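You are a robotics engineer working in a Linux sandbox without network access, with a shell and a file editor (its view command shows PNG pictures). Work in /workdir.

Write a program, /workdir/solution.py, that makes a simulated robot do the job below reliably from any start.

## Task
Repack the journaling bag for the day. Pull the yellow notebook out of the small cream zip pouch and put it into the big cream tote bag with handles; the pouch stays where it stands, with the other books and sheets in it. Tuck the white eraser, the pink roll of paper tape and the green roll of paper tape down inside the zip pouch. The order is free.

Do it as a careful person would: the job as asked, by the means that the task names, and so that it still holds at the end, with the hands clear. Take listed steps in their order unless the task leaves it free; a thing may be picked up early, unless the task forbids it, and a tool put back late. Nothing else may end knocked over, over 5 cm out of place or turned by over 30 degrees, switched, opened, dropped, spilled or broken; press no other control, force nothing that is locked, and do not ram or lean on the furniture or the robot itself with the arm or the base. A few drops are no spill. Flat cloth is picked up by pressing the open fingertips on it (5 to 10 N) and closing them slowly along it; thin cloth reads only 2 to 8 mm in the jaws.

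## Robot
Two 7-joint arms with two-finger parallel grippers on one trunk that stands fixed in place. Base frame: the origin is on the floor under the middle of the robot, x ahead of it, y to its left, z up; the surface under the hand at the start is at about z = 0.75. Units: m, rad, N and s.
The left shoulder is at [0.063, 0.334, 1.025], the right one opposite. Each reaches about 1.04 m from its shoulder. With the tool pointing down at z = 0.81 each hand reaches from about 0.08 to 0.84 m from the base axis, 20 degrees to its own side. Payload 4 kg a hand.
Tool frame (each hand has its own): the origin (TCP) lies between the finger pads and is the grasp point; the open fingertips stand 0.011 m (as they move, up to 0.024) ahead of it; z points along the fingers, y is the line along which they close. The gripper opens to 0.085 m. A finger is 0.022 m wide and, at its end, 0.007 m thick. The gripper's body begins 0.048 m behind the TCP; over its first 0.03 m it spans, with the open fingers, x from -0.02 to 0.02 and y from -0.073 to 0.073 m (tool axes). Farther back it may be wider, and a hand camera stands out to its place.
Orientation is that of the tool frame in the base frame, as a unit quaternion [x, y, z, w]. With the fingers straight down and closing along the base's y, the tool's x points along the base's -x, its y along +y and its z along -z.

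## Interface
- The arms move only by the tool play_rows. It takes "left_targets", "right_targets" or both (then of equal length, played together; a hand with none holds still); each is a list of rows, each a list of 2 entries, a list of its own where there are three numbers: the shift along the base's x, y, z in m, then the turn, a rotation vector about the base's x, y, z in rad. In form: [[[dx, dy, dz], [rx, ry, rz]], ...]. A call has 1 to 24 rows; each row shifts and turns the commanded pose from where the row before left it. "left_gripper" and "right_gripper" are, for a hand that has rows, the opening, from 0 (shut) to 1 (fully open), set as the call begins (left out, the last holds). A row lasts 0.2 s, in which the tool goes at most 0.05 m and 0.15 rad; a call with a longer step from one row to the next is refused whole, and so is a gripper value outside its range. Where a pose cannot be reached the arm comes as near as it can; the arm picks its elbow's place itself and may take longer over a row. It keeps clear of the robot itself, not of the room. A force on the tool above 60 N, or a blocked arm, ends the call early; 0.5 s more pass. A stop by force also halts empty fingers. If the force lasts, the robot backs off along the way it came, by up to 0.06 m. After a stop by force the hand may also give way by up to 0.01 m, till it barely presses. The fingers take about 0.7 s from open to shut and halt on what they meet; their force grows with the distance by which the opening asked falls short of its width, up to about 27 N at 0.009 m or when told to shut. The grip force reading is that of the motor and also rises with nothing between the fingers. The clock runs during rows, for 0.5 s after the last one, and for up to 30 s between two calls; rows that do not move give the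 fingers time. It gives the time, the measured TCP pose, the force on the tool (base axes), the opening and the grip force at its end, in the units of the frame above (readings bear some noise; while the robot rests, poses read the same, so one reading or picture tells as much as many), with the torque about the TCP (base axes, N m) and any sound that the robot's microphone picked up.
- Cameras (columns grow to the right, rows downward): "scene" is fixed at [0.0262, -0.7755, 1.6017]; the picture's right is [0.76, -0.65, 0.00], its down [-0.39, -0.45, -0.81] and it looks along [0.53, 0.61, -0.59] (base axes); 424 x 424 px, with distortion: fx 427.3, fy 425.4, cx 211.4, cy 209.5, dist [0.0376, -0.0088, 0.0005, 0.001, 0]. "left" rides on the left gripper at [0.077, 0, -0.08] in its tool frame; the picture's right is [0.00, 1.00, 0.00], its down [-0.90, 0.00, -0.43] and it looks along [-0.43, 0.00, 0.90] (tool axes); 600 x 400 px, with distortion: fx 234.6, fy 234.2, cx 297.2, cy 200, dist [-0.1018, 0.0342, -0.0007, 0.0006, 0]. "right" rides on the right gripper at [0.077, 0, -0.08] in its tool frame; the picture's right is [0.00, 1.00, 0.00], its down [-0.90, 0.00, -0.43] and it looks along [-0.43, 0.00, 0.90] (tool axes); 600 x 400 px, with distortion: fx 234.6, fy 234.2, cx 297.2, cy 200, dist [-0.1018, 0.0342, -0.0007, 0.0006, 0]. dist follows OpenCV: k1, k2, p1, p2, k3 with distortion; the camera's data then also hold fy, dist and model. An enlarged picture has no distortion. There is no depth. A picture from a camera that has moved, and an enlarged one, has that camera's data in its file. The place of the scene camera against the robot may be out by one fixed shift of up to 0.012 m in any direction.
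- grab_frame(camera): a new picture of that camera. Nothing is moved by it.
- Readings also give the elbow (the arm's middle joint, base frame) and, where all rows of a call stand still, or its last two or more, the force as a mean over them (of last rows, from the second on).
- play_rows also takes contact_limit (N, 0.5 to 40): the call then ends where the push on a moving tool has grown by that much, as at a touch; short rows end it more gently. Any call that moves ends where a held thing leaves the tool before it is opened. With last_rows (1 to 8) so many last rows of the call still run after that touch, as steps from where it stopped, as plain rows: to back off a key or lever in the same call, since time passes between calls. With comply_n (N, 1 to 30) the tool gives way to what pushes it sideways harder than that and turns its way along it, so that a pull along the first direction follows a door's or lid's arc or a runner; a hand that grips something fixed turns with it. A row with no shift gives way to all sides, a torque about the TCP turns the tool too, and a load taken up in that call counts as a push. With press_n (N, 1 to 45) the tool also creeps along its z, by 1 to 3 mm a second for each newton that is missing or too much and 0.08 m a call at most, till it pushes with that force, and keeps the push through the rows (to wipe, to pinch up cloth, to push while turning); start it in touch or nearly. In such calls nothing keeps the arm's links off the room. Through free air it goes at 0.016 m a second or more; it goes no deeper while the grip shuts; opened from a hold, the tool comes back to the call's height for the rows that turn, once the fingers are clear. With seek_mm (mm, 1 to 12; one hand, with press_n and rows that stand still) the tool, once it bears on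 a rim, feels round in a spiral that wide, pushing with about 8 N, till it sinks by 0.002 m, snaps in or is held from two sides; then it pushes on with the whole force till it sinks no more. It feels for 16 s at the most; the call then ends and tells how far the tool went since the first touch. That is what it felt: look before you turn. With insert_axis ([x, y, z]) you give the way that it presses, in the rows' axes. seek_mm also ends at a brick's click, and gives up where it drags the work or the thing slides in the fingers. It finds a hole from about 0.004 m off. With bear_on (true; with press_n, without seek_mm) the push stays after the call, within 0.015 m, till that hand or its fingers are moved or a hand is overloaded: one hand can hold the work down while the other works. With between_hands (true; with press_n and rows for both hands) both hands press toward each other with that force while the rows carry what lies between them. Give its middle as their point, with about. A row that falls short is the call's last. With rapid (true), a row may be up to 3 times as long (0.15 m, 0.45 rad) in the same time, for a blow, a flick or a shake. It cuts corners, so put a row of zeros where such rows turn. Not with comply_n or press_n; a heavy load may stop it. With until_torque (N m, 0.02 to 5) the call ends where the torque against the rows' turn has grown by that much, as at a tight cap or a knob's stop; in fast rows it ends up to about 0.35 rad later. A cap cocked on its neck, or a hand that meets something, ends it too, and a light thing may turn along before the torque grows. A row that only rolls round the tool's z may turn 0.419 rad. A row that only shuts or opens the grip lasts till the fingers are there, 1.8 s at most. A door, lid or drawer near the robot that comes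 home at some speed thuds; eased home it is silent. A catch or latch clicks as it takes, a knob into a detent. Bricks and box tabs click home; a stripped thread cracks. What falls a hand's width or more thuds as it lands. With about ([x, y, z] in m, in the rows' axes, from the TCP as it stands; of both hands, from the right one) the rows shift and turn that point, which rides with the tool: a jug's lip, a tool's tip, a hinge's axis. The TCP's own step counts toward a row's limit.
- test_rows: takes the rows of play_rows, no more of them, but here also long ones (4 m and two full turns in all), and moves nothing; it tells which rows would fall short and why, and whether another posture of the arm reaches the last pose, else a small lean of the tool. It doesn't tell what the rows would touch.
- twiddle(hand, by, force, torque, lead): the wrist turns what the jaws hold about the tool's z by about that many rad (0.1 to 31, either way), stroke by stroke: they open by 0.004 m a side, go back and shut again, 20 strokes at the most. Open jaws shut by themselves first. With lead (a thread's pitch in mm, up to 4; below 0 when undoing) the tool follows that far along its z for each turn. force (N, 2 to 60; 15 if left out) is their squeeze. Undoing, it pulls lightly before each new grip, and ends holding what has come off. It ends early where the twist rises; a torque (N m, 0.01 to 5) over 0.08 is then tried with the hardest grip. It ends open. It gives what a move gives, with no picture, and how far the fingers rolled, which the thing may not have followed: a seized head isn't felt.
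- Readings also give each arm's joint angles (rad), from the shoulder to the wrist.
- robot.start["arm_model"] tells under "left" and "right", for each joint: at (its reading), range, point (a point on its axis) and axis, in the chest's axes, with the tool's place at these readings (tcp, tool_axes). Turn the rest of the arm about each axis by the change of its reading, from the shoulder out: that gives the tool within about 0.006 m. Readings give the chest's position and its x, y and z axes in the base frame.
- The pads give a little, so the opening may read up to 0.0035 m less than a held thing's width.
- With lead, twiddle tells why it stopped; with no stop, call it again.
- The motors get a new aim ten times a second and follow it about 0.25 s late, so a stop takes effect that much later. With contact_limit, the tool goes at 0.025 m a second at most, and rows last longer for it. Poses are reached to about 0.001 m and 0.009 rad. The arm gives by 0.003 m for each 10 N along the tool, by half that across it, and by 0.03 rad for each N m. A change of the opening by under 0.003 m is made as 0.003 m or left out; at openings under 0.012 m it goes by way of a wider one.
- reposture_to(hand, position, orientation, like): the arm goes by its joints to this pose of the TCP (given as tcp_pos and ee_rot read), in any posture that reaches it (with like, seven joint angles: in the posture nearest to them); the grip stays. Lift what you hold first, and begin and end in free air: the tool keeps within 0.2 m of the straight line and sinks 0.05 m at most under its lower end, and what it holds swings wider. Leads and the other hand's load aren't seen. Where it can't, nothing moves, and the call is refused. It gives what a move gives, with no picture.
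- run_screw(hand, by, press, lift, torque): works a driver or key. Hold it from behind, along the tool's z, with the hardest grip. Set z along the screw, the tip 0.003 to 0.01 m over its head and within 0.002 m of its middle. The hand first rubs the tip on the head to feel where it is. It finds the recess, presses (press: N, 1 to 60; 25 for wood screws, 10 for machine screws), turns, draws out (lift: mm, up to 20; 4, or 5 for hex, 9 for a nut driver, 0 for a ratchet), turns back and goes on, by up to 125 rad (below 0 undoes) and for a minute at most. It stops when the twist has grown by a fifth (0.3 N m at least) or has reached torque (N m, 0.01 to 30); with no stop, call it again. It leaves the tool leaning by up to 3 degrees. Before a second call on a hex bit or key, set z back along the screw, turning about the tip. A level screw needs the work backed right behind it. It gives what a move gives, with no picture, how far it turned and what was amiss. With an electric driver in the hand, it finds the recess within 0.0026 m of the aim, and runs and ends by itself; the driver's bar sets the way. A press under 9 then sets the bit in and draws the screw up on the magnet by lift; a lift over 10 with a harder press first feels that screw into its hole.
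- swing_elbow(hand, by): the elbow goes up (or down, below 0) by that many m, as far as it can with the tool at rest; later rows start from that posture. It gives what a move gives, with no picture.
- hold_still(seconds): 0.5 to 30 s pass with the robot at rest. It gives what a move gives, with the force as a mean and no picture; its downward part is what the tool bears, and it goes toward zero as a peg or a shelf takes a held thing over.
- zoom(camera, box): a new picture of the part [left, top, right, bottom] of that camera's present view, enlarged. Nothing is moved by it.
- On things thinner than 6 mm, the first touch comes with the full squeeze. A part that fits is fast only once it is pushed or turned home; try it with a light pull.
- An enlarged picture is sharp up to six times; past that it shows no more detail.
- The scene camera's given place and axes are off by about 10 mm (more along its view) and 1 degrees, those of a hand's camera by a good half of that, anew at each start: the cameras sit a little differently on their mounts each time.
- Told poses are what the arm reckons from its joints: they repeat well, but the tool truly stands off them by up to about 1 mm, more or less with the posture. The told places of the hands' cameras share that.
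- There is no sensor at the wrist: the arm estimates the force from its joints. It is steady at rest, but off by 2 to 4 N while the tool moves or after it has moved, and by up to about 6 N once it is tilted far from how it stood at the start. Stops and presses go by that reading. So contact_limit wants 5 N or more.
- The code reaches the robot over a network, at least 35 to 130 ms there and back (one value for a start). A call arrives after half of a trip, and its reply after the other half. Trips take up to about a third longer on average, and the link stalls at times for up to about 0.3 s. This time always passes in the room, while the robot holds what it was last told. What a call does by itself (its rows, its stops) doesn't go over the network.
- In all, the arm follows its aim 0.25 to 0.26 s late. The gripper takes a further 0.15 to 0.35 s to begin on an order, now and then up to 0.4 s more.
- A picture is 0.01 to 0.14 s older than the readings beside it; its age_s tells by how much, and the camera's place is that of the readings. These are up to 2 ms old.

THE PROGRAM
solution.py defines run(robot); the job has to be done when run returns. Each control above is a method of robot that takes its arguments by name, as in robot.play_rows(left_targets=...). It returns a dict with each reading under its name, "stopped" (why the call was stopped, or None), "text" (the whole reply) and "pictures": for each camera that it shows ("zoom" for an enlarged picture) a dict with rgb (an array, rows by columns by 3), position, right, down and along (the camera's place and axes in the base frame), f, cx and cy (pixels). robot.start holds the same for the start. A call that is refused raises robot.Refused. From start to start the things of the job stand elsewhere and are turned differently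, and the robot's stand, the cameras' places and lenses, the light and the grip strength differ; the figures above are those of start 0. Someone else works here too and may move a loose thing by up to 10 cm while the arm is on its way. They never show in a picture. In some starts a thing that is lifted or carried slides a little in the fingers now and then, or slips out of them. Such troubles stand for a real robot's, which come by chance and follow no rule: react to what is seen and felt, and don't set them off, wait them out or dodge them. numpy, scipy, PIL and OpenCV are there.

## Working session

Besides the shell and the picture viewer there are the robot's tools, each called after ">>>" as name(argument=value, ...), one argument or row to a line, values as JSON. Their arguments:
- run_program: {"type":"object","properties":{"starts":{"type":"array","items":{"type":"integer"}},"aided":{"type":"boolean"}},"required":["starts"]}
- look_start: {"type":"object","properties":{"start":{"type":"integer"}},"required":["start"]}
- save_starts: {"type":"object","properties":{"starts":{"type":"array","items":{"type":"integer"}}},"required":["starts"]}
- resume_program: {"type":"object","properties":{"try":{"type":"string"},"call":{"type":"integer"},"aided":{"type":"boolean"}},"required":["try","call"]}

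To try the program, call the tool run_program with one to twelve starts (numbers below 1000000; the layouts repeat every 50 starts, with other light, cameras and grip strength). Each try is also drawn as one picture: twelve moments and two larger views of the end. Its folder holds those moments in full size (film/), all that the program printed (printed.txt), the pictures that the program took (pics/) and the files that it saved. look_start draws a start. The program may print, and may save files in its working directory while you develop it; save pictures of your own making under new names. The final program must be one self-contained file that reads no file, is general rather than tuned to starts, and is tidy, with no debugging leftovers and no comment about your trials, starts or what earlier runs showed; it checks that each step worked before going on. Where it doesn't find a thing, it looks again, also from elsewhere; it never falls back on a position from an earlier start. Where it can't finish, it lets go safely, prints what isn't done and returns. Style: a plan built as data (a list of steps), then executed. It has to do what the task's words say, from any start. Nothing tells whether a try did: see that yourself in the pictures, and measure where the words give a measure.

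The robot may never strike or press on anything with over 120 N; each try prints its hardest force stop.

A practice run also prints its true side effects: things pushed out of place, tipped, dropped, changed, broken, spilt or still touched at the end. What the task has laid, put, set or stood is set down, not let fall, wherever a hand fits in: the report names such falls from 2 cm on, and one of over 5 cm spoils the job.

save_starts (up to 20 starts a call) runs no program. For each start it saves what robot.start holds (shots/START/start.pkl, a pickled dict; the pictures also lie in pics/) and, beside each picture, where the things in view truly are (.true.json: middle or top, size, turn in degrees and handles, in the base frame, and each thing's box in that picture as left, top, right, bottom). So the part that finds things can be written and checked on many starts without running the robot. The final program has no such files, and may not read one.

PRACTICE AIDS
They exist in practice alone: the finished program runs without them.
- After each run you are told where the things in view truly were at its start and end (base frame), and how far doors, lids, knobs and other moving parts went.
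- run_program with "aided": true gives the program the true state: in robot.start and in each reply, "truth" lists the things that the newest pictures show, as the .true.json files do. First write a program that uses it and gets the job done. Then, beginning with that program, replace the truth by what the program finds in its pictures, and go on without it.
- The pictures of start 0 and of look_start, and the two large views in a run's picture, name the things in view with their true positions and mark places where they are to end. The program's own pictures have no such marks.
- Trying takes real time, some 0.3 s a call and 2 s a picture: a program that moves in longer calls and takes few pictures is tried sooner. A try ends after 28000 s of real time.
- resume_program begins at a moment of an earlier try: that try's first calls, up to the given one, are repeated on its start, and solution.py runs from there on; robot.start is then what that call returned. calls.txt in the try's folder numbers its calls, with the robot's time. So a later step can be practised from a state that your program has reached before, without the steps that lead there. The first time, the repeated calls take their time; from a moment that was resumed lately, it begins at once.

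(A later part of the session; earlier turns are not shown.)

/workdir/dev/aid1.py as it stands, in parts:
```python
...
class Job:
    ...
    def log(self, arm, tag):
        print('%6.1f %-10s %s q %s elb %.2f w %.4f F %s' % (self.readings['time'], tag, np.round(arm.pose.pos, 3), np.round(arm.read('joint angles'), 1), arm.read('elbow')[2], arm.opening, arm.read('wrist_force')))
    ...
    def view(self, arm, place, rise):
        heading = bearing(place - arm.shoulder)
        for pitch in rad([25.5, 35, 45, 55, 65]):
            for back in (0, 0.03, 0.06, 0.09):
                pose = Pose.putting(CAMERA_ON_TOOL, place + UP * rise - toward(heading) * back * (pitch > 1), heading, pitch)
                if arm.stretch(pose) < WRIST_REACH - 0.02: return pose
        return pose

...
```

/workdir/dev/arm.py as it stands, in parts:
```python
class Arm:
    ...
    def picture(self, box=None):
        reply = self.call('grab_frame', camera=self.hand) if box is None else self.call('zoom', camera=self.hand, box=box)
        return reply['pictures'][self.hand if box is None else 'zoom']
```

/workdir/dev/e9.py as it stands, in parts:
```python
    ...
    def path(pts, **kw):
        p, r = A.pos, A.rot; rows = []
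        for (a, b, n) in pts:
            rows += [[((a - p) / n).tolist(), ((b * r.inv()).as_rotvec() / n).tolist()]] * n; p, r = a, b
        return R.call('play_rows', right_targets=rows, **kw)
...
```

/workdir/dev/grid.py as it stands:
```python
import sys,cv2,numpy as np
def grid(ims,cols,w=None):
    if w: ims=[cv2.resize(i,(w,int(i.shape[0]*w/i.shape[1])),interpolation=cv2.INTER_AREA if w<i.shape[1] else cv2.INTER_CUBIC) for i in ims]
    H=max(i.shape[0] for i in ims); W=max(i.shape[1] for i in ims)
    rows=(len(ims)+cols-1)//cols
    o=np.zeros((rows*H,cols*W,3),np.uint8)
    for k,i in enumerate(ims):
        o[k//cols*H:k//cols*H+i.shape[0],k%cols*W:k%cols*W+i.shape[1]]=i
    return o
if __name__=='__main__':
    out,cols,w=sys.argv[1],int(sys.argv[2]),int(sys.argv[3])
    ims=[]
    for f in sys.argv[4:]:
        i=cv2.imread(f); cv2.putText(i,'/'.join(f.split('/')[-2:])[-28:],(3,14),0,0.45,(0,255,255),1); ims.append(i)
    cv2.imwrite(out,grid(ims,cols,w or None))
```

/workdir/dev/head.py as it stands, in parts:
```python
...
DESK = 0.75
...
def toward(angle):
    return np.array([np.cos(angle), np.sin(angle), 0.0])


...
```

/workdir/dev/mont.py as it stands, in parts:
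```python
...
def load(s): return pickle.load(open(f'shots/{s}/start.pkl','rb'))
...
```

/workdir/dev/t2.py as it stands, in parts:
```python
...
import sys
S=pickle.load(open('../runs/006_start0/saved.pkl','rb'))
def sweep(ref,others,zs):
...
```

>>> run_program(
  starts=[0,11,4,35],
  aided=true,
)

```text
start 0: the program ran to its end; ended at 159 s after 110 calls; force stops 0; side effects: none; picture: runs/018_start0/film.png
truly, at the start (base frame, m): yellow notebook middle [0.677, -0.456, 0.808], turned 82.0 degrees; canvas tote bag middle [0.968, -0.276, 0.834]; eraser middle [0.296, -0.218, 0.756], turned -161.0 degrees; canvas zip pouch middle [0.671, -0.455, 0.808]; washi tape roll middle [0.48, -0.378, 0.757], turned 70.0 degrees; washi tape roll middle [0.452, -0.069, 0.757], turned -22.0 degrees
truly, at the end (base frame, m): yellow notebook middle [0.921, -0.284, 0.808], turned -179.0 degrees; canvas tote bag middle [0.967, -0.276, 0.835]; eraser middle [0.67, -0.455, 0.803], turned 174.0 degrees; canvas zip pouch middle [0.671, -0.455, 0.808]; washi tape roll middle [0.644, -0.446, 0.771], turned -9.0 degrees; washi tape roll middle [0.698, -0.454, 0.772], turned -9.0 degrees; pouch zip slider middle [0.763, -0.465, 0.874], turned 168.0 degrees; zip pull middle [0.76, -0.476, 0.868], turned to 25.0 degrees (shut 0.0, open 25.0); sticker sheet middle [0.663, -0.48, 0.807], its own corners [[0.605, -0.473, 0.751], [0.72, -0.489, 0.751], [0.72, -0.486, 0.862], [0.605, -0.47, 0.862]], 9% lying open; kraft card middle [0.666, -0.484, 0.807], its own corners [[0.621, -0.477, 0.751], [0.711, -0.489, 0.751], [0.71, -0.491, 0.863], [0.621, -0.479, 0.863]], 13% lying open; sticker sheet middle [0.663, -0.478, 0.805], its own corners [[0.602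, -0.472, 0.751], [0.723, -0.487, 0.751], [0.723, -0.485, 0.859], [0.602, -0.469, 0.859]], 10% lying open; key ring middle [0.76, -0.486, 0.853], turned to -21.2 degrees (shut 0.0, open 120.0); grey notebook cover middle [0.671, -0.463, 0.803], turned to -0.0 degrees (shut 0.0, open 180.0); grey notebook middle [0.67, -0.471, 0.802], turned 83.0 degrees; white memo book cover middle [0.68, -0.432, 0.804], turned to -0.0 degrees (shut 0.0, open 180.0); white memo book middle [0.679, -0.439, 0.803], turned -99.0 degrees
truly, parts that move: white memo book cover turns from 0 (shut) to 180 (open) degrees: -0 at the start, -0 to -0 on the way, -0 at the end; yellow notebook cover turns from 0 (shut) to 180 (open) degrees: 0 at the start, 0 to 0 on the way, -0 at the end; grey notebook cover turns from 0 (shut) to 180 (open) degrees: -0 at the start, -0 to -0 on the way, -0 at the end; zip pull turns from 0 (shut) to 25 (open) degrees: -5.7 at the start, -5.7 to 25 on the way, 25 at the end; lobster clasp turns from 0 (shut) to 110 (open) degrees: -1.8 at the start, -18.4 to -1.8 on the way, -11.8 at the end; black sticker album cover turns from 0 (shut) to 180 (open) degrees: -0 at the start, -0 to -0 on the way, -0 at the end; key ring turns from 0 (shut) to 120 (open) degrees: -2.6 at the start, -29.7 to -2.6 on the way, -21.2 at the end; flowered planner strap turns from 0 (shut) to 90 (open) degrees: -0 at the start, -0 to -0 on the way, -0 at the end
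  0.774] q [ 1.1  1.3  1.1  1.8 -0.3  0.8 -1.7] elb 1.14 w 0.0420 F [-1.6, -0.2, 1.7]
       in hand shift [ 0.4  0.  -0.3] tilt 0 [0.48, -0.378, 0.758]
  84.8 over slot  [ 0.644 -0.454  0.93 ] q [-0.   0.9  0.8  1.1 -0.8  1.5 -1. ] elb 1.29 w 0.0420 F [0.7, -0.5, 1.5]
       in hand shift [0.5 0.8 0.1] tilt 65 [0.645, -0.445, 0.912]
  90.6 inserted   [ 0.642 -0.466  0.878] q [-0.3  1.1  0.5  1.  -1.   1.7 -0.8] elb 1.23 w 0.0420 F [1.5, -0.2, 2.1]
       lead v -7.8 z -10.1 pitch -40
       in hand shift [-0.4  0.4  0.1] tilt 91 [0.645, -0.449, 0.866]
       [('white', [0.679, -0.439, 0.803], -97.0, 89), ('grey ', [0.67, -0.47, 0.803], 83.0, 92), ('canva', [0.671, -0.455, 0.808], None, None)]
       roll option 0 of 34 twist 88 91 width 0.042
 103.8 hover      [ 0.458 -0.08   0.833] q [-0.1  0.9 -0.3  1.6 -0.6  1.1  2.3] elb 1.27 w 0.0644 F [1.2, -0.6, 2.3]
 108.2 grip       [ 0.457 -0.08   0.774] q [-0.1  1.1 -0.3  1.6 -0.6  1.   2.4] elb 1.23 w 0.0416 F [2.6, -0.1, 3.2]
       in hand shift [ 0.7 -0.9  0.1] tilt 0 [0.451, -0.069, 0.758]
 113.6 over slot  [ 0.694 -0.451  0.932] q [0.  0.9 0.2 0.8 0.1 1.4 1.6] elb 1.28 w 0.0416 F [-0.8, 0.3, 1.3]
       in hand shift [ 0.5 -1.3  0.1] tilt 65 [0.693, -0.46, 0.913]
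 120.7 inserted   [ 0.696 -0.439  0.878] q [0.3 1.1 0.4 0.9 0.3 1.4 1.3] elb 1.21 w 0.0416 F [-1.3, 1.0, 2.0]
       lead v -7.1 z -10.2 pitch -40
       in hand shift [ 0.3 -0.6 -0.5] tilt 90 [0.695, -0.455, 0.866]
       [('white', [0.679, -0.439, 0.803], -97.0, 89), ('grey ', [0.67, -0.471, 0.803], 83.0, 92), ('canva', [0.672, -0.455, 0.808], None, None)]
       eraser option 0 of 4 twist -101 -84 width 0.062
 133.7 hover      [ 0.29  -0.201  0.834] q [ 1.6  0.9  0.7  2.1  0.2  0.9 -2.4] elb 1.29 w 0.0852 F [-1.7, 0.1, 1.4]
 138.3 grip       [ 0.29  -0.2    0.774] q [ 1.6  1.   0.6  2.1  0.1  0.8 -2.4] elb 1.24 w 0.0620 F [-1.0, -1.1, 1.1]
       in hand shift [ 0.2 -0.9  0.3] tilt 0 [0.297, -0.218, 0.756]
 144.6 over slot  [ 0.669 -0.459  0.928] q [-0.2  0.9  0.5  0.9 -0.6  1.5 -1.1] elb 1.28 w 0.0620 F [1.1, 0.3, 0.1]
       in hand shift [0.7 0.4 1.7] tilt 65 [0.67, -0.451, 0.901]
 151.4 inserted   [ 0.667 -0.47   0.875] q [-0.4  1.1  0.3  0.8 -0.9  1.6 -1. ] elb 1.21 w 0.0620 F [1.3, -0.2, 1.2]
       lead v -6.2 z -9.7 pitch -40
       in hand shift [-0.3 -0.2  0.6] tilt 90 [0.67, -0.452, 0.856]
       [('white', [0.679, -0.439, 0.803], -99.0, 90), ('grey ', [0.67, -0.471, 0.802], 83.0, 91), ('canva', [0.671, -0.455, 0.808], None, None)]

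start 11: the program ran to its end; ended at 167 s after 116 calls; force stops 0; side effects: none; picture: runs/018_start11/film.png
truly, at the start (base frame, m): yellow notebook middle [0.727, -0.156, 0.808], turned 82.0 degrees; canvas tote bag middle [1.018, 0.024, 0.834]; eraser middle [0.578, -0.08, 0.756], turned 128.0 degrees; canvas zip pouch middle [0.721, -0.155, 0.808]; washi tape roll middle [0.632, 0.154, 0.757], turned -39.0 degrees; washi tape roll middle [0.708, 0.183, 0.757], turned 134.0 degrees
truly, at the end (base frame, m): yellow notebook middle [0.973, 0.02, 0.808], turned 113.0 degrees; canvas tote bag middle [1.017, 0.024, 0.834]; eraser middle [0.719, -0.15, 0.782], turned -81.0 degrees; canvas zip pouch middle [0.721, -0.155, 0.808]; washi tape roll middle [0.681, -0.15, 0.771], turned 174.0 degrees; washi tape roll middle [0.769, -0.162, 0.772], turned -7.0 degrees; pouch zip slider middle [0.814, -0.165, 0.874], turned 167.0 degrees; zip pull middle [0.811, -0.176, 0.868], turned to 25.0 degrees (shut 0.0, open 25.0); sticker sheet middle [0.713, -0.18, 0.807], its own corners [[0.655, -0.175, 0.751], [0.77, -0.189, 0.751], [0.77, -0.184, 0.862], [0.655, -0.169, 0.862]], 11% lying open; kraft card middle [0.716, -0.181, 0.807], its own corners [[0.671, -0.177, 0.751], [0.761, -0.189, 0.751], [0.761, -0.184, 0.863], [0.672, -0.173, 0.863]], 11% lying open; sticker sheet middle [0.713, -0.179, 0.805], its own corners [[0.652, -0.173, 0.751], [0.773, -0.189, 0.751], [0.774, -0.184, 0.859], [0.653, -0.168, 0.859]], 12% lying open; key ring middle [0.81, -0.185, 0.853], turned to -21.7 degrees (shut 0.0, open 120.0); grey notebook cover middle [0.721, -0.163, 0.803], turned to -0.0 degrees (shut 0.0, open 180.0); grey notebook middle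 [0.72, -0.171, 0.803], turned 83.0 degrees; white memo book middle [0.729, -0.14, 0.803], turned -97.0 degrees; white memo book cover middle [0.729, -0.134, 0.804], turned to -0.0 degrees (shut 0.0, open 180.0)
truly, parts that move: pink sticker book cover turns from 0 (shut) to 180 (open) degrees: -0 at the start, -0 to -0 on the way, -0 at the end; flowered planner strap turns from 0 (shut) to 90 (open) degrees: -0 at the start, -0 to -0 on the way, -0 at the end; flowered planner cover turns from 0 (shut) to 180 (open) degrees: 0 at the start, 0 to 0 on the way, 0 at the end; black journal cover turns from 0 (shut) to 180 (open) degrees: 1 at the start, -0 to 13.2 on the way, -0 at the end; zip pull turns from 0 (shut) to 25 (open) degrees: -5.7 at the start, -5.7 to 25 on the way, 25 at the end; key ring turns from 0 (shut) to 120 (open) degrees: -2.6 at the start, -29.1 to -2.6 on the way, -21.7 at the end; lobster clasp turns from 0 (shut) to 110 (open) degrees: -1.8 at the start, -18.1 to -1.8 on the way, -10.1 at the end; white memo book cover turns from 0 (shut) to 180 (open) degrees: -0 at the start, -0 to -0 on the way, -0 at the end
] q [ 1.4  1.4  1.1  1.1 -0.3  0.7 -1.3] elb 1.09 w 0.0421 F [1.9, -0.2, -0.2]
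       in hand shift [ 0.4 -0.  -0.3] tilt 0 [0.632, 0.154, 0.758]
  88.5 over slot  [ 0.693 -0.155  0.93 ] q [ 0.4  0.9  0.7  0.9 -0.9  1.5 -1.5] elb 1.27 w 0.0421 F [0.5, 1.1, 0.2]
       in hand shift [ 0.9  0.1 -0.1] tilt 66 [0.694, -0.146, 0.912]
  95.3 inserted   [ 0.693 -0.166  0.878] q [ 0.2  1.   0.5  1.2 -1.2  1.3 -1.1] elb 1.26 w 0.0421 F [1.1, 1.3, -0.1]
       lead v -8.3 z -9.9 pitch -40
       in hand shift [ 0.2 -0.  -0.1] tilt 90 [0.695, -0.149, 0.866]
       [('white', [0.729, -0.14, 0.803], -97.0, 90), ('grey ', [0.72, -0.171, 0.803], 83.0, 93), ('canva', [0.721, -0.155, 0.808], None, None)]
       roll option 0 of 8 twist -39 -110 width 0.042
 108.1 hover      [0.695 0.183 0.833] q [ 1.3  1.3  1.1  1.  -0.5  0.6 -0.8] elb 1.12 w 0.0644 F [1.0, -1.1, -0.5]
 112.9 grip       [0.695 0.183 0.774] q [ 1.3  1.4  1.1  1.  -0.5  0.5 -0.9] elb 1.08 w 0.0421 F [0.1, -0.3, -0.3]
       in hand shift [ 0.4  1.  -0.3] tilt 0 [0.708, 0.182, 0.758]
 119.6 over slot  [ 0.744 -0.16   0.931] q [ 0.3  1.1  0.8  0.5 -1.   1.6 -1.6] elb 1.21 w 0.0421 F [0.3, 0.0, 0.6]
       in hand shift [ 1.5  0.3 -0.2] tilt 65 [0.745, -0.153, 0.912]
 126.6 inserted   [ 0.742 -0.172  0.879] q [ 0.2  1.1  0.6  0.9 -1.2  1.5 -1.2] elb 1.21 w 0.0421 F [0.2, 1.0, 1.9]
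       lead v -7.1 z -10.3 pitch -40
       in hand shift [1.  0.5 0.1] tilt 90 [0.744, -0.157, 0.865]
       [('white', [0.729, -0.14, 0.803], -98.0, 89), ('grey ', [0.72, -0.172, 0.803], 83.0, 92), ('canva', [0.721, -0.155, 0.808], None, None)]
       eraser option 0 of 2 twist -81 -111 width 0.022
 139.3 hover      [ 0.562 -0.058  0.833] q [ 1.5  1.5  1.4  1.4 -0.6  1.1 -1.3] elb 1.07 w 0.0439 F [-0.6, -1.1, 0.1]
 143.9 grip       [ 0.56  -0.058  0.774] q [ 1.5  1.5  1.4  1.4 -0.6  1.  -1.3] elb 1.03 w 0.0221 F [0.8, -0.6, 1.1]
       in hand shift [0.5 0.6 0.6] tilt 0 [0.578, -0.081, 0.756]
 148.4 over slot  [ 0.72  -0.147  0.954] q [ 0.4  1.1  1.1  0.7 -1.2  1.7 -1.6] elb 1.22 w 0.0221 F [-0.5, 2.4, -1.2]
       in hand shift [ 0.4  0.6 -0.1] tilt 65 [0.721, -0.143, 0.921]
 158.2 inserted   [ 0.717 -0.171  0.88 ] q [ 0.3  1.1  0.9  1.1 -1.4  1.6 -1.1] elb 1.21 w 0.0221 F [-0.1, 0.9, 1.0]
       lead v -5.6 z -34.5 pitch -40
       in hand shift [0.4 0.5 0.3] tilt 90 [0.72, -0.153, 0.851]
       [('white', [0.729, -0.14, 0.803], -97.0, 90), ('grey ', [0.72, -0.171, 0.803], 83.0, 92), ('canva', [0.721, -0.155, 0.808], None, None)]

start 4: the program ran to its end; ended at 101 s after 67 calls; force stops 0; side effects: none; picture: runs/018_start4/film.png
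truly, at the start (base frame, m): yellow notebook middle [0.677, -0.056, 0.808], turned 82.0 degrees; canvas tote bag middle [0.968, 0.124, 0.834]; eraser middle [0.484, 0.131, 0.756], turned 31.0 degrees; canvas zip pouch middle [0.671, -0.055, 0.808]; washi tape roll middle [0.663, 0.13, 0.757], turned 111.0 degrees; washi tape roll middle [0.456, 0.365, 0.757], turned 59.0 degrees
truly, at the end (base frame, m): yellow notebook middle [0.917, 0.129, 0.808], turned -180.0 degrees; canvas tote bag middle [0.967, 0.124, 0.834]; eraser middle [0.484, 0.131, 0.756], turned 31.0 degrees; canvas zip pouch middle [0.671, -0.055, 0.808]; washi tape roll middle [0.643, -0.051, 0.771], turned 173.0 degrees; washi tape roll middle [0.456, 0.365, 0.757], turned 59.0 degrees; pouch zip slider middle [0.764, -0.066, 0.875], turned 169.0 degrees; zip pull middle [0.761, -0.076, 0.869], turned to 25.0 degrees (shut 0.0, open 25.0); key ring middle [0.761, -0.086, 0.853], turned to -23.5 degrees (shut 0.0, open 120.0); sticker sheet middle [0.663, -0.08, 0.807], its own corners [[0.605, -0.073, 0.751], [0.72, -0.089, 0.751], [0.72, -0.085, 0.862], [0.606, -0.07, 0.862]], 10% lying open; white memo book cover middle [0.679, -0.033, 0.804], turned to -0.0 degrees (shut 0.0, open 180.0); white memo book middle [0.678, -0.04, 0.803], turned -98.0 degrees; kraft card middle [0.666, -0.084, 0.807], its own corners [[0.621, -0.077, 0.751], [0.711, -0.089, 0.751], [0.71, -0.09, 0.863], [0.622, -0.078, 0.863]], 12% lying open; sticker sheet middle [0.663, -0.078, 0.805], its own corners [[0.602, -0.071, 0.751], [0.723, -0.087, 0.751], [0.724, -0.085, 0.859], [0.603, -0.069, 0.859]], 10% lying open; grey notebook cover middle [0.671, -0.063, 0.803], turned to 0.0 degrees (shut 0.0, open 180.0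); grey notebook middle [0.67, -0.071, 0.802], turned 83.0 degrees
truly, parts that move: pink sticker book cover turns from 0 (shut) to 180 (open) degrees: -0 at the start, -0 to -0 on the way, -0 at the end; flowered planner strap turns from 0 (shut) to 90 (open) degrees: -0 at the start, -0 to -0 on the way, -0 at the end; flowered planner cover turns from 0 (shut) to 180 (open) degrees: 0 at the start, 0 to 0 on the way, 0 at the end; black journal cover turns from 0 (shut) to 180 (open) degrees: 1 at the start, 1 to 10.4 on the way, 3.8 at the end; zip pull turns from 0 (shut) to 25 (open) degrees: -5.7 at the start, -6 to 25 on the way, 25 at the end; key ring turns from 0 (shut) to 120 (open) degrees: -2.6 at the start, -29.1 to -2.6 on the way, -23.5 at the end; lobster clasp turns from 0 (shut) to 110 (open) degrees: -1.8 at the start, -16.1 to -1.8 on the way, -16 at the end; white memo book cover turns from 0 (shut) to 180 (open) degrees: -0 at the start, -0 to -0 on the way, -0 at the end
22.]
  27.3 tote look  [0.949 0.119 1.071] q [ 0.4  1.   0.7  0.7 -0.9  0.7  0.4] elb 1.25 w 0.0851 F [-5.5, 0.4, -1.7]
  30.4 pouch look [ 0.642 -0.035  0.985] q [ 0.9  0.7  0.7  1.3 -0.6  0.9  0.4] elb 1.34 w 0.0851 F [-1.5, -0.4, -0.5]
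       [('white', [0.679, -0.04, 0.803], -89.0, 90), ('canva', [0.671, -0.055, 0.808], None, None)]
  35.4 down       [ 0.678 -0.055  0.881] q [ 0.9  1.1  0.8  0.9 -0.6  1.2 -0.2] elb 1.23 w 0.0244 F [-2.5, -0.3, 0.1]
      dz [-0.     -0.0002 -0.0012]
  38.1 shut       [ 0.678 -0.055  0.882] q [ 0.9  1.1  0.8  0.8 -0.6  1.2 -0.2] elb 1.23 w 0.0131 F [-1.2, -0.6, -1.5]
  45.6 lifted     [ 0.671 -0.054  1.024] q [ 0.8  1.   0.8  0.5 -0.6  1.6 -0.3] elb 1.26 w 0.0131 F [-2.5, -0.4, -2.3]
       [('white', [0.679, -0.04, 0.803], -94.0, 90), ('grey ', [0.67, -0.07, 0.802], 82.0, 90), ('canva', [0.671, -0.055, 0.808], None, None)]
      shift [ 1.1  0.4 -0.6]
      can True
  52.0 over tote  [0.843 0.13  1.08 ] q [ 0.3  1.   0.5  0.4 -0.6  1.3  1.6] elb 1.26 w 0.0136 F [-2.5, -0.5, -2.9]
      shift [0.2 0.5 0.1]
None
  59.6 in tote    [0.87  0.13  0.888] q [ 0.2  1.2  0.5  0.4 -0.7  1.2  1.6] elb 1.17 w 0.0131 F [-1.1, -0.1, -2.3]
      shift [0.4 1.  0.1]
       {'centre': [0.917, 0.129, 0.808], 'tilt': 86, 'foot_top_z': [0.751, 0.866]} [0.967, 0.124, 0.834]
       [('white', [0.678, -0.04, 0.803], -98.0, 89), ('grey ', [0.67, -0.071, 0.802], 83.0, 91), ('canva', [0.671, -0.055, 0.808], None, None)]
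       roll option 0 of 10 twist 34 114 width 0.042
  76.3 hover      [0.652 0.127 0.833] q [ 1.2  1.   0.9  1.9 -0.8 -0.1 -0.2] elb 1.25 w 0.0644 F [-4.4, 0.6, -0.8]
  80.9 grip       [0.65  0.126 0.774] q [ 1.1  1.1  0.7  1.9 -0.9 -0.2 -0.2] elb 1.22 w 0.0416 F [-4.3, 0.7, -1.2]
       in hand shift [ 0.4 -0.  -0.3] tilt 0 [0.663, 0.13, 0.758]
  86.3 over slot  [ 0.646 -0.045  0.931] q [ 0.7  1.1  1.   0.7 -1.1  1.6 -1.6] elb 1.22 w 0.0416 F [-0.8, 0.5, -1.4]
       in hand shift [ 1.1  0.3 -0.2] tilt 65 [0.645, -0.053, 0.912]
  92.5 inserted   [ 0.648 -0.035  0.879] q [ 0.6  1.1  0.8  1.  -1.4  1.5 -1.2] elb 1.22 w 0.0416 F [-0.7, 0.3, -1.0]
       lead v -9.4 z -9.7 pitch -40
       in hand shift [ 1.2  0.8 -0.7] tilt 88 [0.646, -0.05, 0.866]
       [('white', [0.678, -0.04, 0.803], -98.0, 89), ('grey ', [0.67, -0.071, 0.802], 83.0, 91), ('canva', [0.671, -0.055, 0.808], None, None)]
TROUBLE no grasp of 0 []
 101.1 trouble    [ 0.641 -0.035  0.985] q [ 1.   0.8  1.   1.2 -0.8  1.   0.5] elb 1.32 w 0.0851 F [-1.2, -0.4, -3.0]

start 35: the program ran to its end; ended at 104 s after 70 calls; force stops 0; side effects: none; picture: runs/018_start35/film.png
truly, at the start (base frame, m): yellow notebook middle [0.677, -0.156, 0.808], turned 82.0 degrees; canvas tote bag middle [0.968, 0.024, 0.834]; eraser middle [0.54, 0.164, 0.756], turned 32.0 degrees; canvas zip pouch middle [0.671, -0.155, 0.808]; washi tape roll middle [0.619, 0.155, 0.757], turned -144.0 degrees; washi tape roll middle [0.833, 0.238, 0.757], turned -146.0 degrees
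truly, at the end (base frame, m): yellow notebook middle [0.924, 0.018, 0.808], turned -8.0 degrees; canvas tote bag middle [0.967, 0.024, 0.835]; eraser middle [0.54, 0.164, 0.756], turned 32.0 degrees; canvas zip pouch middle [0.671, -0.155, 0.808]; washi tape roll middle [0.627, -0.146, 0.772], turned 170.0 degrees; washi tape roll middle [0.833, 0.238, 0.757], turned -146.0 degrees; pouch zip slider middle [0.764, -0.165, 0.874], turned 168.0 degrees; zip pull middle [0.761, -0.176, 0.868], turned to 25.0 degrees (shut 0.0, open 25.0); sticker sheet middle [0.663, -0.179, 0.807], its own corners [[0.605, -0.174, 0.751], [0.72, -0.189, 0.751], [0.72, -0.184, 0.862], [0.606, -0.169, 0.862]], 10% lying open; kraft card middle [0.666, -0.184, 0.807], its own corners [[0.621, -0.177, 0.751], [0.711, -0.189, 0.751], [0.711, -0.189, 0.863], [0.622, -0.178, 0.863]], 12% lying open; key ring middle [0.761, -0.185, 0.853], turned to -21.3 degrees (shut 0.0, open 120.0); sticker sheet middle [0.662, -0.178, 0.805], its own corners [[0.602, -0.173, 0.751], [0.723, -0.189, 0.751], [0.723, -0.184, 0.859], [0.602, -0.168, 0.859]], 12% lying open; grey notebook cover middle [0.671, -0.163, 0.803], turned to 0.0 degrees (shut 0.0, open 180.0); grey notebook middle [0.67, -0.171, 0.803], turned 82.0 degrees; white memo book middle [0.679, -0.139, 0.803], turned -97.0 degrees; white memo book cover middle [0.679, -0.133, 0.804], turned to -0.0 degrees (shut 0.0, open 180.0)
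truly, parts that move: pink sticker book cover turns from 0 (shut) to 180 (open) degrees: -0 at the start, -0 to -0 on the way, -0 at the end; zip pull turns from 0 (shut) to 25 (open) degrees: -5.7 at the start, -5.7 to 25 on the way, 25 at the end; key ring turns from 0 (shut) to 120 (open) degrees: -2.6 at the start, -26.4 to -2.6 on the way, -21.3 at the end; flowered planner strap turns from 0 (shut) to 90 (open) degrees: -0 at the start, -0 to -0 on the way, -0 at the end; flowered planner cover turns from 0 (shut) to 180 (open) degrees: 0 at the start, 0 to 0 on the way, 0 at the end; black journal cover turns from 0 (shut) to 180 (open) degrees: 1 at the start, -0 to 1 on the way, -0 at the end; lobster clasp turns from 0 (shut) to 110 (open) degrees: -1.8 at the start, -13.9 to -1.8 on the way, -11.4 at the end; chain link turns from 0 (shut) to 110 (open) degrees: 0.2 at the start, 0.2 to 0.2 on the way, 0.2 at the end
 [ 0.6  1.   0.7  0.7 -1.1  0.4  0.6] elb 1.23 w 0.0851 F [0.9, -2.6, 0.7]
  30.9 pouch look [ 0.637 -0.166  0.984] q [ 0.8  0.6  0.9  1.6 -0.7  0.8  0.6] elb 1.38 w 0.0851 F [2.2, -1.6, -0.5]
       [('white', [0.679, -0.14, 0.803], -89.0, 90), ('grey ', [0.67, -0.17, 0.802], 83.0, 91), ('canva', [0.671, -0.155, 0.808], None, None)]
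  37.1 down       [ 0.679 -0.155  0.881] q [ 0.8  0.9  1.   1.3 -0.8  1.   0. ] elb 1.28 w 0.0236 F [1.9, -2.6, -0.4]
      dz [ 0.0005  0.0002 -0.0014]
  39.8 shut       [ 0.678 -0.154  0.882] q [ 0.8  0.9  1.   1.3 -0.8  1.   0. ] elb 1.28 w 0.0131 F [0.9, -2.3, -1.2]
  47.5 lifted     [ 0.672 -0.155  1.025] q [ 0.8  0.8  1.   1.1 -0.6  1.3 -0.1] elb 1.32 w 0.0131 F [1.7, -1.6, -1.4]
       [('white', [0.679, -0.14, 0.803], -95.0, 90), ('grey ', [0.67, -0.17, 0.802], 83.0, 91), ('canva', [0.671, -0.155, 0.808], None, None)]
      shift [-0.1 -0.2  0.5]
      can True
  54.6 over tote  [0.832 0.019 1.072] q [ 0.5  1.   0.7  0.4 -0.7  1.1  1.4] elb 1.25 w 0.0131 F [0.2, -2.9, -2.6]
      shift [-0.   0.1  1. ]
None
  61.5 in tote    [0.858 0.018 0.882] q [ 0.5  1.2  0.6  0.4 -0.8  1.   1.4] elb 1.16 w 0.0131 F [0.9, -1.5, 0.2]
      shift [ 1.   1.3 -0.4]
       {'centre': [0.924, 0.018, 0.808], 'tilt': 90, 'foot_top_z': [0.751, 0.865]} [0.967, 0.024, 0.835]
       [('white', [0.679, -0.14, 0.803], -98.0, 89), ('grey ', [0.67, -0.172, 0.803], 83.0, 92), ('canva', [0.671, -0.155, 0.808], None, None)]
       roll option 0 of 10 twist -57 -113 width 0.042
  78.0 hover      [0.606 0.159 0.835] q [ 1.5  1.4  1.4  1.1 -0.7  0.9 -1. ] elb 1.07 w 0.0644 F [0.4, -1.2, -0.4]
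  82.6 grip       [0.607 0.159 0.774] q [ 1.5  1.5  1.4  1.1 -0.7  0.8 -1.1] elb 1.03 w 0.0416 F [0.7, -1.7, 0.2]
       in hand shift [ 0.2 -1.  -0.5] tilt 0 [0.619, 0.156, 0.758]
  88.9 over slot  [ 0.646 -0.155  0.931] q [ 0.7  1.   1.2  1.2 -1.1  1.6 -1.3] elb 1.26 w 0.0416 F [0.1, -3.7, -0.1]
       in hand shift [ 0.3 -0.8  1. ] tilt 64 [0.647, -0.146, 0.912]
  95.1 inserted   [ 0.645 -0.158  0.888] q [ 0.5  1.   1.   1.4 -1.3  1.5 -1. ] elb 1.26 w 0.0416 F [-1.1, -2.5, 0.4]
       lead v -9.2 z -3.7 pitch -32
       in hand shift [ 0.  -0.8  1.3] tilt 81 [0.647, -0.144, 0.872]
       [('white', [0.679, -0.139, 0.803], -97.0, 89), ('grey ', [0.67, -0.171, 0.803], 82.0, 92), ('canva', [0.671, -0.155, 0.808], None, None)]
TROUBLE no grasp of 0 []
 103.7 trouble    [ 0.637 -0.165  0.985] q [ 0.9  0.6  1.   1.6 -0.8  0.9  0.6] elb 1.37 w 0.0851 F [2.3, -2.6, 0.4]
```

```bash
cd /workdir; cat > dev/show.py <<'EOF'
import sys,pickle,cv2,numpy as np
sys.path.insert(0,'/workdir/dev')
from grid import grid
# show.py out cols width regex runs...
import re
out,cols,w,pat=sys.argv[1],int(sys.argv[2]),int(sys.argv[3]),sys.argv[4]
ims=[]
for r in sys.argv[5:]:
    for k,p in enumerate(pickle.load(open(r+'/saved.pkl','rb'))):
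        if re.fullmatch(pat,p['tag']):
            i=np.ascontiguousarray(p['rgb'][...,::-1]); cv2.putText(i,f"{r.split('/')[-1]} {k} {p['tag']}",(3,18),0,0.6,(0,255,255),1); ims.append(i)
cv2.imwrite(out,grid(ims,cols,w))
EOF
python3 dev/show.py v/a.png 3 600 'slot|pouch' runs/018_start0 runs/018_start35
```

```text
(no output)
```

View /workdir/v/a.png

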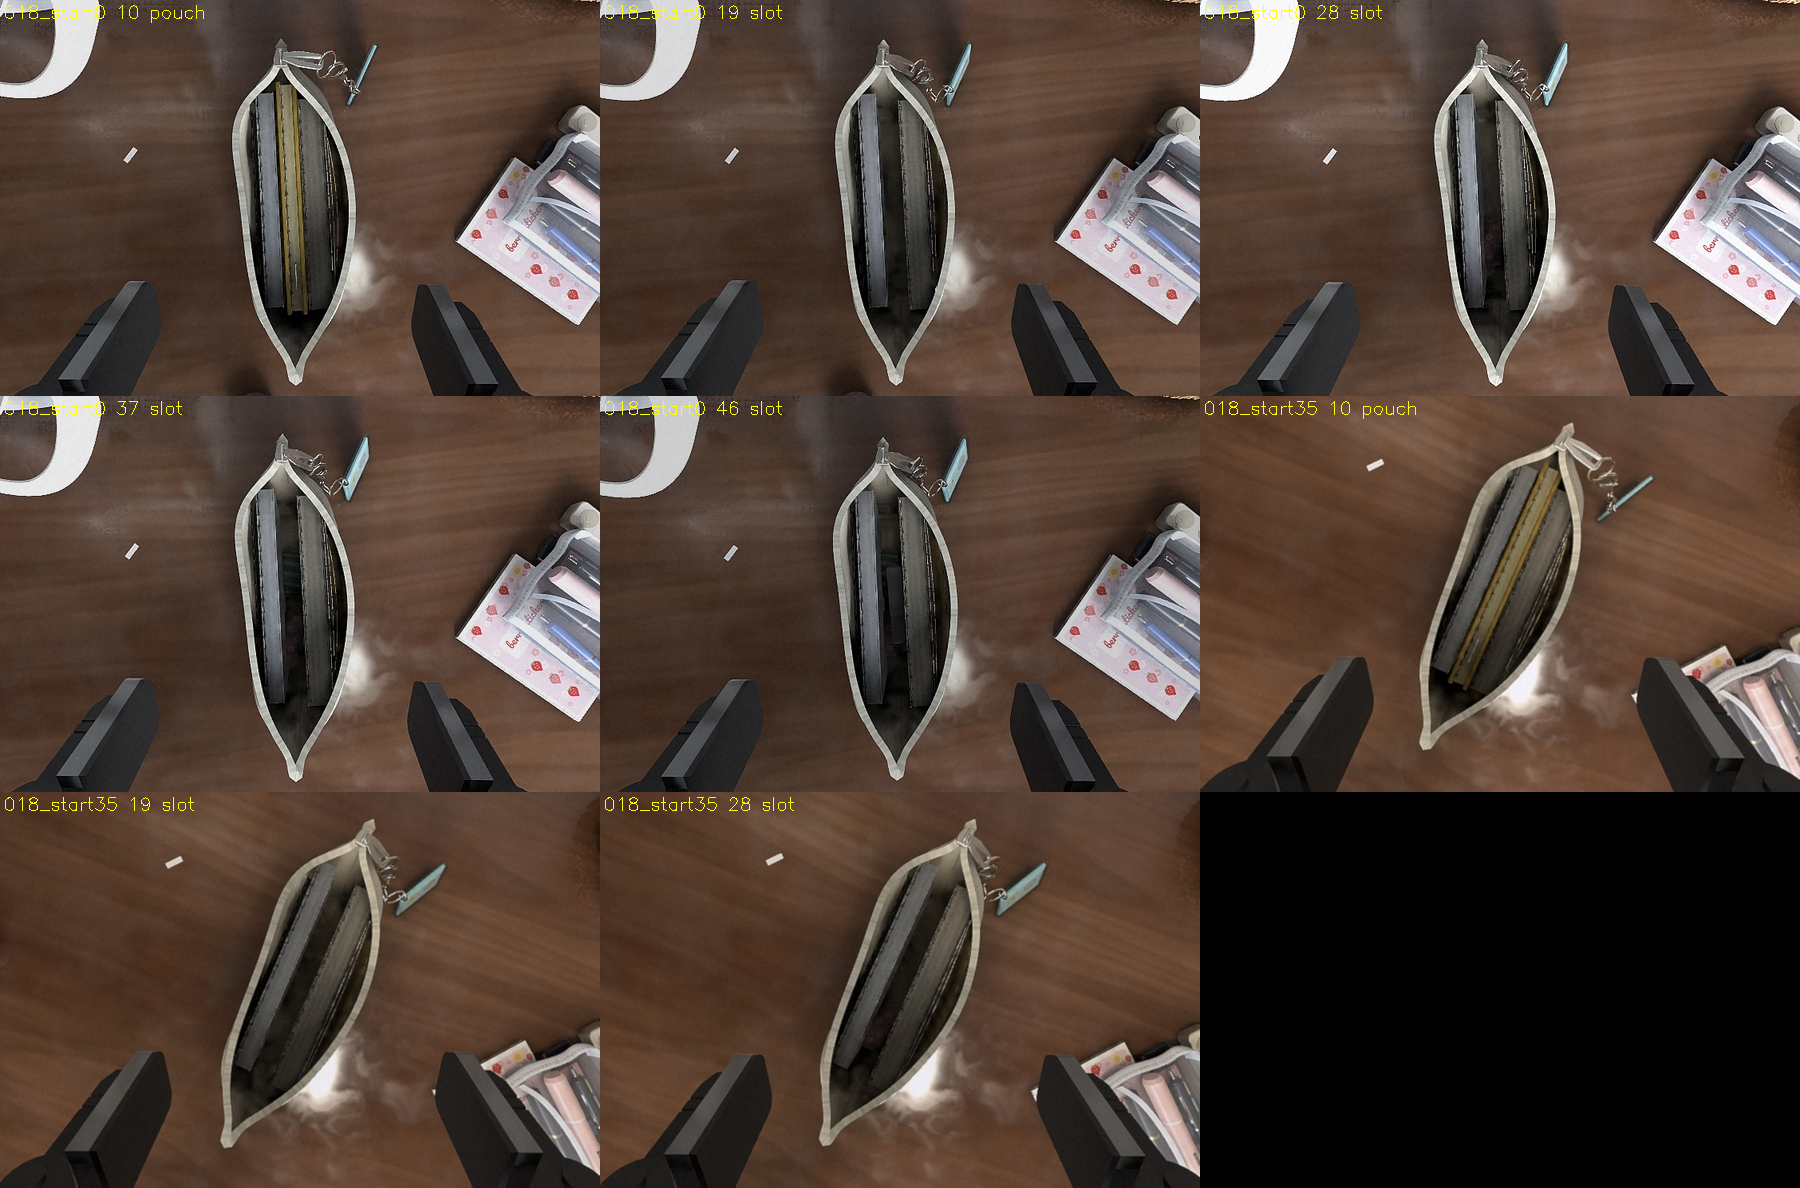

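```bash
cd /workdir; cat > dev/cam.py <<'EOF'

class Shot:
    """A picture from a hand camera. The mount is the camera's error: a shift and a turn in its own axes."""

    def __init__(self, picture, mount):
        self.rgb = picture['rgb']
        self.told_place = np.array(picture['position'], float)
        told = np.column_stack([picture['right'], picture['down'], picture['along']])
        self.told_axes = told
        self.focal = np.array([picture['f'], picture.get('fy') or picture['f']])
        self.middle = np.array([picture['cx'], picture['cy']])
        self.lens = np.zeros(5) if picture.get('dist') is None else np.array(picture['dist'])
        self.mount = mount

    def frame(self, mount=None):
        mount = self.mount if mount is None else mount
        return self.told_place + self.told_axes @ mount[:3], self.told_axes @ Rotation.from_rotvec(mount[3:]).as_matrix()

    def project(self, points):
        place, axes = self.frame()
        seen = (points - place) @ axes
        depth = np.maximum(seen[..., 2], 1e-3)
        x, y = seen[..., 0] / depth, seen[..., 1] / depth
        k1, k2, p1, p2, k3 = self.lens
        r = np.minimum(x * x + y * y, 4.0)
        scale = 1 + r * (k1 + r * (k2 + r * k3))
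        bent = np.stack([x * scale + 2 * p1 * x * y + p2 * (r + 2 * x * x),
                         y * scale + p1 * (r + 2 * y * y) + 2 * p2 * x * y], -1)
        return bent * self.focal + self.middle

    def flatten(self, grid):
        """The picture's colours at the grid's points, and where these are in view."""
        pixels = self.project(grid.points).astype(np.float32)
        height, width = self.rgb.shape[:2]
        seen = (pixels > 1).all(-1) & (pixels < [width - 2, height - 2]).all(-1)
        spacing = np.linalg.norm(np.diff(pixels, axis=0), axis=-1)[seen[1:]]
        blur = 0.4 * np.median(spacing) if spacing.size else 0
        image = self.rgb.astype(np.float32)
        if blur > 0.5:
            image = cv2.GaussianBlur(image, (0, 0), blur)
        return cv2.remap(image, pixels[..., 0], pixels[..., 1], cv2.INTER_LINEAR, borderMode=cv2.BORDER_REPLICATE), seen


class Grid:
    """Evenly spaced points on a level plane. Rows step along the yaw, columns across it."""

    def __init__(self, middle, yaw, length, width, cell):
        self.middle, self.yaw, self.cell = np.array(middle, float), yaw, cell
        self.half = np.round(np.array([length, width]) / 2 / cell).astype(int)
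        self.points = self.place(np.stack(np.mgrid[:2 * self.half[0] + 1, :2 * self.half[1] + 1], -1))

    def place(self, index):
        offset = (np.asarray(index) - self.half) * self.cell
        return self.middle + offset[..., :1] * toward(self.yaw) + offset[..., 1:] * toward(self.yaw + np.pi / 2)


def blurred(image, sigma):
    return cv2.GaussianBlur(image.astype(np.float32), (0, 0), sigma)


def texture(image):
    """The fine pattern of a picture, free of its lighting."""
    level = np.log(image.mean(-1) + 10)
    detail = blurred(level, 0.8) - blurred(level, 4)
    return np.clip(128 + 45 * detail / np.sqrt(blurred(detail ** 2, 6) + 0.012 ** 2), 0, 255).astype(np.uint8)


def common_points(a, b):
    """Pairs of desk-level points at which two shots show the same detail."""
    (place_a, _), (place_b, _) = a.frame(), b.frame()
    middle = (place_a + place_b) / 2
    rise = max(place_a[2], place_b[2]) - DESK
    grid = Grid([*middle[:2], DESK], 0, 2.4 * rise, 2.4 * rise, rise / 280)
    (flat_a, seen_a), (flat_b, seen_b) = a.flatten(grid), b.flatten(grid)
    usable = ndimage.binary_erosion(seen_a & seen_b, iterations=10)
    first, second = texture(flat_a), texture(flat_b)
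    corners = cv2.goodFeaturesToTrack(first, 1500, 0.02, 8, mask=usable.astype(np.uint8), blockSize=9)
    if corners is None:
        return np.zeros((0, 3)), np.zeros((0, 3))
    there, found, _ = cv2.calcOpticalFlowPyrLK(first, second, corners, None, winSize=(19, 19), maxLevel=2)
    back, found_back, _ = cv2.calcOpticalFlowPyrLK(second, first, there, None, winSize=(19, 19), maxLevel=2)
    corners, there = corners[:, 0], there[:, 0]
    alike = [np.corrcoef(cv2.getRectSubPix(first, (19, 19), tuple(map(float, p))).ravel(),
                         cv2.getRectSubPix(second, (19, 19), tuple(map(float, np.clip(q, 0, len(second) - 1)))).ravel())[0, 1]
             for p, q in zip(corners, there)]
    good = (found & found_back).ravel().astype(bool) & (np.linalg.norm(back[:, 0] - corners, axis=1) < 0.4) & (np.array(alike) > 0.7)
    return grid.place(corners[good, ::-1]), grid.place(there[good, ::-1])


def calibrate(shots):
    """Sets the shots' shared mount so that they agree on where the details of the desk are."""
    mount = shots[0].mount
    for tolerance in (0.004, 0.0015, 0.0006):
        pairs = []
        for i, a in enumerate(shots):
            for b in shots[:i]:
                points = common_points(a, b)
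                pairs.append([(s, (p - s.frame()[0]) @ s.frame()[1]) for s, p in zip((a, b), points)])

        def misfit(guess):
            errors = [guess[:3] / 0.008, guess[3:6] / 0.012, guess[6:] / 0.001]
            for pair in pairs:
                places, hits = [], []
                for shot, rays in pair:
                    place, axes = shot.frame(guess[:6])
                    rays = rays @ axes.T
                    places.append(place)
                    hits.append(place + rays * (DESK + guess[6] - place[2]) / rays[:, 2:])
                gap = (hits[0] - hits[1])[:, :2] / tolerance
                slopes = [(hit - place)[:, :2] / (place[2] - DESK) for hit, place in zip(hits, places)]
                parallax = slopes[0] - slopes[1]
                parallax /= np.linalg.norm(parallax, axis=1, keepdims=True)
                errors += [(gap * parallax).sum(1), gap[:, 0] * parallax[:, 1] - gap[:, 1] * parallax[:, 0]]
            return np.concatenate(errors)

        fit = least_squares(misfit, np.r_[mount, 0], loss='cauchy', x_scale=1e-3)
        mount[:] = fit.x[:6]
    return fit, pairs
EOF
cat dev/head.py dev/arm.py dev/cam.py > dev/lib.py; cat > dev/t6.py <<'EOF'
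import sys,pickle,time; sys.path.insert(0,'/workdir/dev')
from lib import *
np.set_printoptions(precision=2,suppress=True,linewidth=160)
for r in sys.argv[1:]:
    S=pickle.load(open(r+'/saved.pkl','rb'))
    hand=[p['hand'] for p in S if p['tag']=='cal3'][0]
    for tags in (['start','cal1','cal2'],['start','cal1','cal2','cal3'],['cal1','cal2','cal3'],['start','cal1','cal2','cal3','pouch_full','tote_full'],['start','cal1','cal2','cal3','pouch_full','tote_full','hover roll_full','over roll_full']):
        m=np.zeros(6); t=time.time()
        shots=[Shot(p,m) for p in S if p['hand']==hand and p['tag'] in tags]
        fit,pairs=calibrate(shots)
        print(r,len(shots),'t mm',fit.x[:3]*1e3,'rot mrad',fit.x[3:6]*1e3,'dz %.2f'%(fit.x[6]*1e3),'n',sum(len(p[0][1]) for p in pairs),'inl',(abs(fit.fun)<1).mean().round(2),'%.1fs'%(time.time()-t))
EOF
python3 dev/t6.py runs/018_start0 runs/018_start11 runs/018_start4 runs/018_start35
```

```text
runs/018_start0 3 t mm [ 5.97 -3.69 -0.88] rot mrad [  8.82  -2.87 -11.29] dz -1.30 n 1024 inl 0.41 4.9s
runs/018_start0 4 t mm [ 6.08 -3.3  -1.34] rot mrad [  8.84  -2.88 -11.12] dz 0.07 n 1961 inl 0.42 8.1s
runs/018_start0 3 t mm [ 5.63 -2.86 -0.73] rot mrad [  9.43  -2.38 -10.29] dz 1.17 n 970 inl 0.42 4.2s
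runs/018_start0 6 t mm [ 6.   -3.13 -2.04] rot mrad [ 8.97 -2.9  -9.84] dz 0.44 n 2767 inl 0.4 18.0s
runs/018_start0 10 t mm [ 5.78 -3.55 -1.82] rot mrad [  8.63  -2.73 -10.11] dz -0.54 n 4665 inl 0.4 55.2s
runs/018_start11 3 t mm [ 2.99 -2.88 -3.15] rot mrad [ 9.56 -0.86 -7.  ] dz 1.54 n 1213 inl 0.53 5.8s
runs/018_start11 4 t mm [ 2.98 -3.31 -2.54] rot mrad [ 9.48 -1.14 -7.41] dz -0.11 n 2503 inl 0.54 10.0s
runs/018_start11 3 t mm [ 3.   -3.31 -2.65] rot mrad [ 9.53 -1.08 -8.08] dz 0.11 n 1359 inl 0.57 5.3s
runs/018_start11 6 t mm [ 2.89 -3.54 -2.41] rot mrad [ 8.94 -0.96 -7.58] dz 0.22 n 3456 inl 0.53 20.4s
runs/018_start11 10 t mm [ 2.43 -3.5  -1.96] rot mrad [ 9.03 -0.23 -8.17] dz 0.04 n 6043 inl 0.5 60.5s
runs/018_start4 3 t mm [ 0.37 11.03  6.89] rot mrad [-2.27 -2.89 -1.38] dz 3.30 n 750 inl 0.38 5.5s
runs/018_start4 4 t mm [-0.16 10.41  5.09] rot mrad [-2.31 -2.83  1.26] dz 1.03 n 1542 inl 0.38 10.4s
runs/018_start4 3 t mm [-0.08 11.06  4.44] rot mrad [-1.34 -3.3   1.85] dz 1.84 n 810 inl 0.44 5.9s
runs/018_start4 6 t mm [ 0.1  10.23  5.64] rot mrad [-2.88 -3.1   0.87] dz 2.07 n 1817 inl 0.37 23.6s
runs/018_start4 8 t mm [-0.13 10.18  5.86] rot mrad [-2.89 -2.7   0.87] dz 1.91 n 2335 inl 0.36 36.0s
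runs/018_start35 3 t mm [-0.11  4.36  1.51] rot mrad [-8.87 -7.12 -2.19] dz 6.82 n 1152 inl 0.45 4.7s
runs/018_start35 4 t mm [1.24 2.19 5.53] rot mrad [-9.55 -7.62 -1.27] dz -1.80 n 2336 inl 0.48 10.0s
runs/018_start35 3 t mm [1.2  2.08 6.79] rot mrad [-10.03  -6.95  -5.  ] dz -4.09 n 1337 inl 0.53 5.3s
runs/018_start35 6 t mm [0.79 2.24 5.25] rot mrad [-9.93 -7.37 -0.84] dz -0.47 n 3146 inl 0.46 19.7s
runs/018_start35 8 t mm [0.53 2.49 5.19] rot mrad [-9.72 -7.06 -0.85] dz -0.02 n 3986 inl 0.46 34.1s
numpy/lib/_function_base_impl.py:3065: RuntimeWarning: invalid value encountered in divide
  c /= stddev[:, None]
numpy/lib/_function_base_impl.py:3066: RuntimeWarning: invalid value encountered in divide
  c /= stddev[None, :]
```

```bash
cd /workdir; cat > dev/t7.py <<'EOF'
import sys,pickle,time; sys.path.insert(0,'/workdir/dev')
from lib import *
from grid import grid as G
np.seterr(all='ignore')
r=sys.argv[1]
S=pickle.load(open(r+'/saved.pkl','rb'))
hand=[p['hand'] for p in S if p['tag']=='cal3'][0]
m=np.zeros(6)
shots=[Shot(p,m) for p in S if p['hand']==hand and p['tag'] in ['start','cal1','cal2','cal3']]
fit,pairs=calibrate(shots)
ims=[]
for a,b in [(0,2),(1,3),(2,3)]:
    pa,pb=common_points(shots[a],shots[b])
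    im=np.ascontiguousarray(shots[a].rgb[...,::-1]); u=shots[a].project(pa); v=shots[a].project(pa+(pb-pa)*10)
    for p,q,d in zip(u,v,np.linalg.norm(pa-pb,axis=1)):
        cv2.circle(im,tuple(map(int,p)),2,(0,255,0) if d<0.001 else (0,0,255),-1); cv2.line(im,tuple(map(int,p)),tuple(map(int,q)),(0,255,255),1)
    ims.append(im)
g=Grid([0.5,0.3*(1 if hand=='left' else -1),DESK],0,0.8,1.2,0.002)
ims.append(cv2.cvtColor(texture(shots[2].flatten(g)[0])[::-1,::-1],cv2.COLOR_GRAY2BGR))
cv2.imwrite('v/a.png',G(ims,2,600))
EOF
python3 dev/t7.py runs/018_start4
```

```text
(no output)
```

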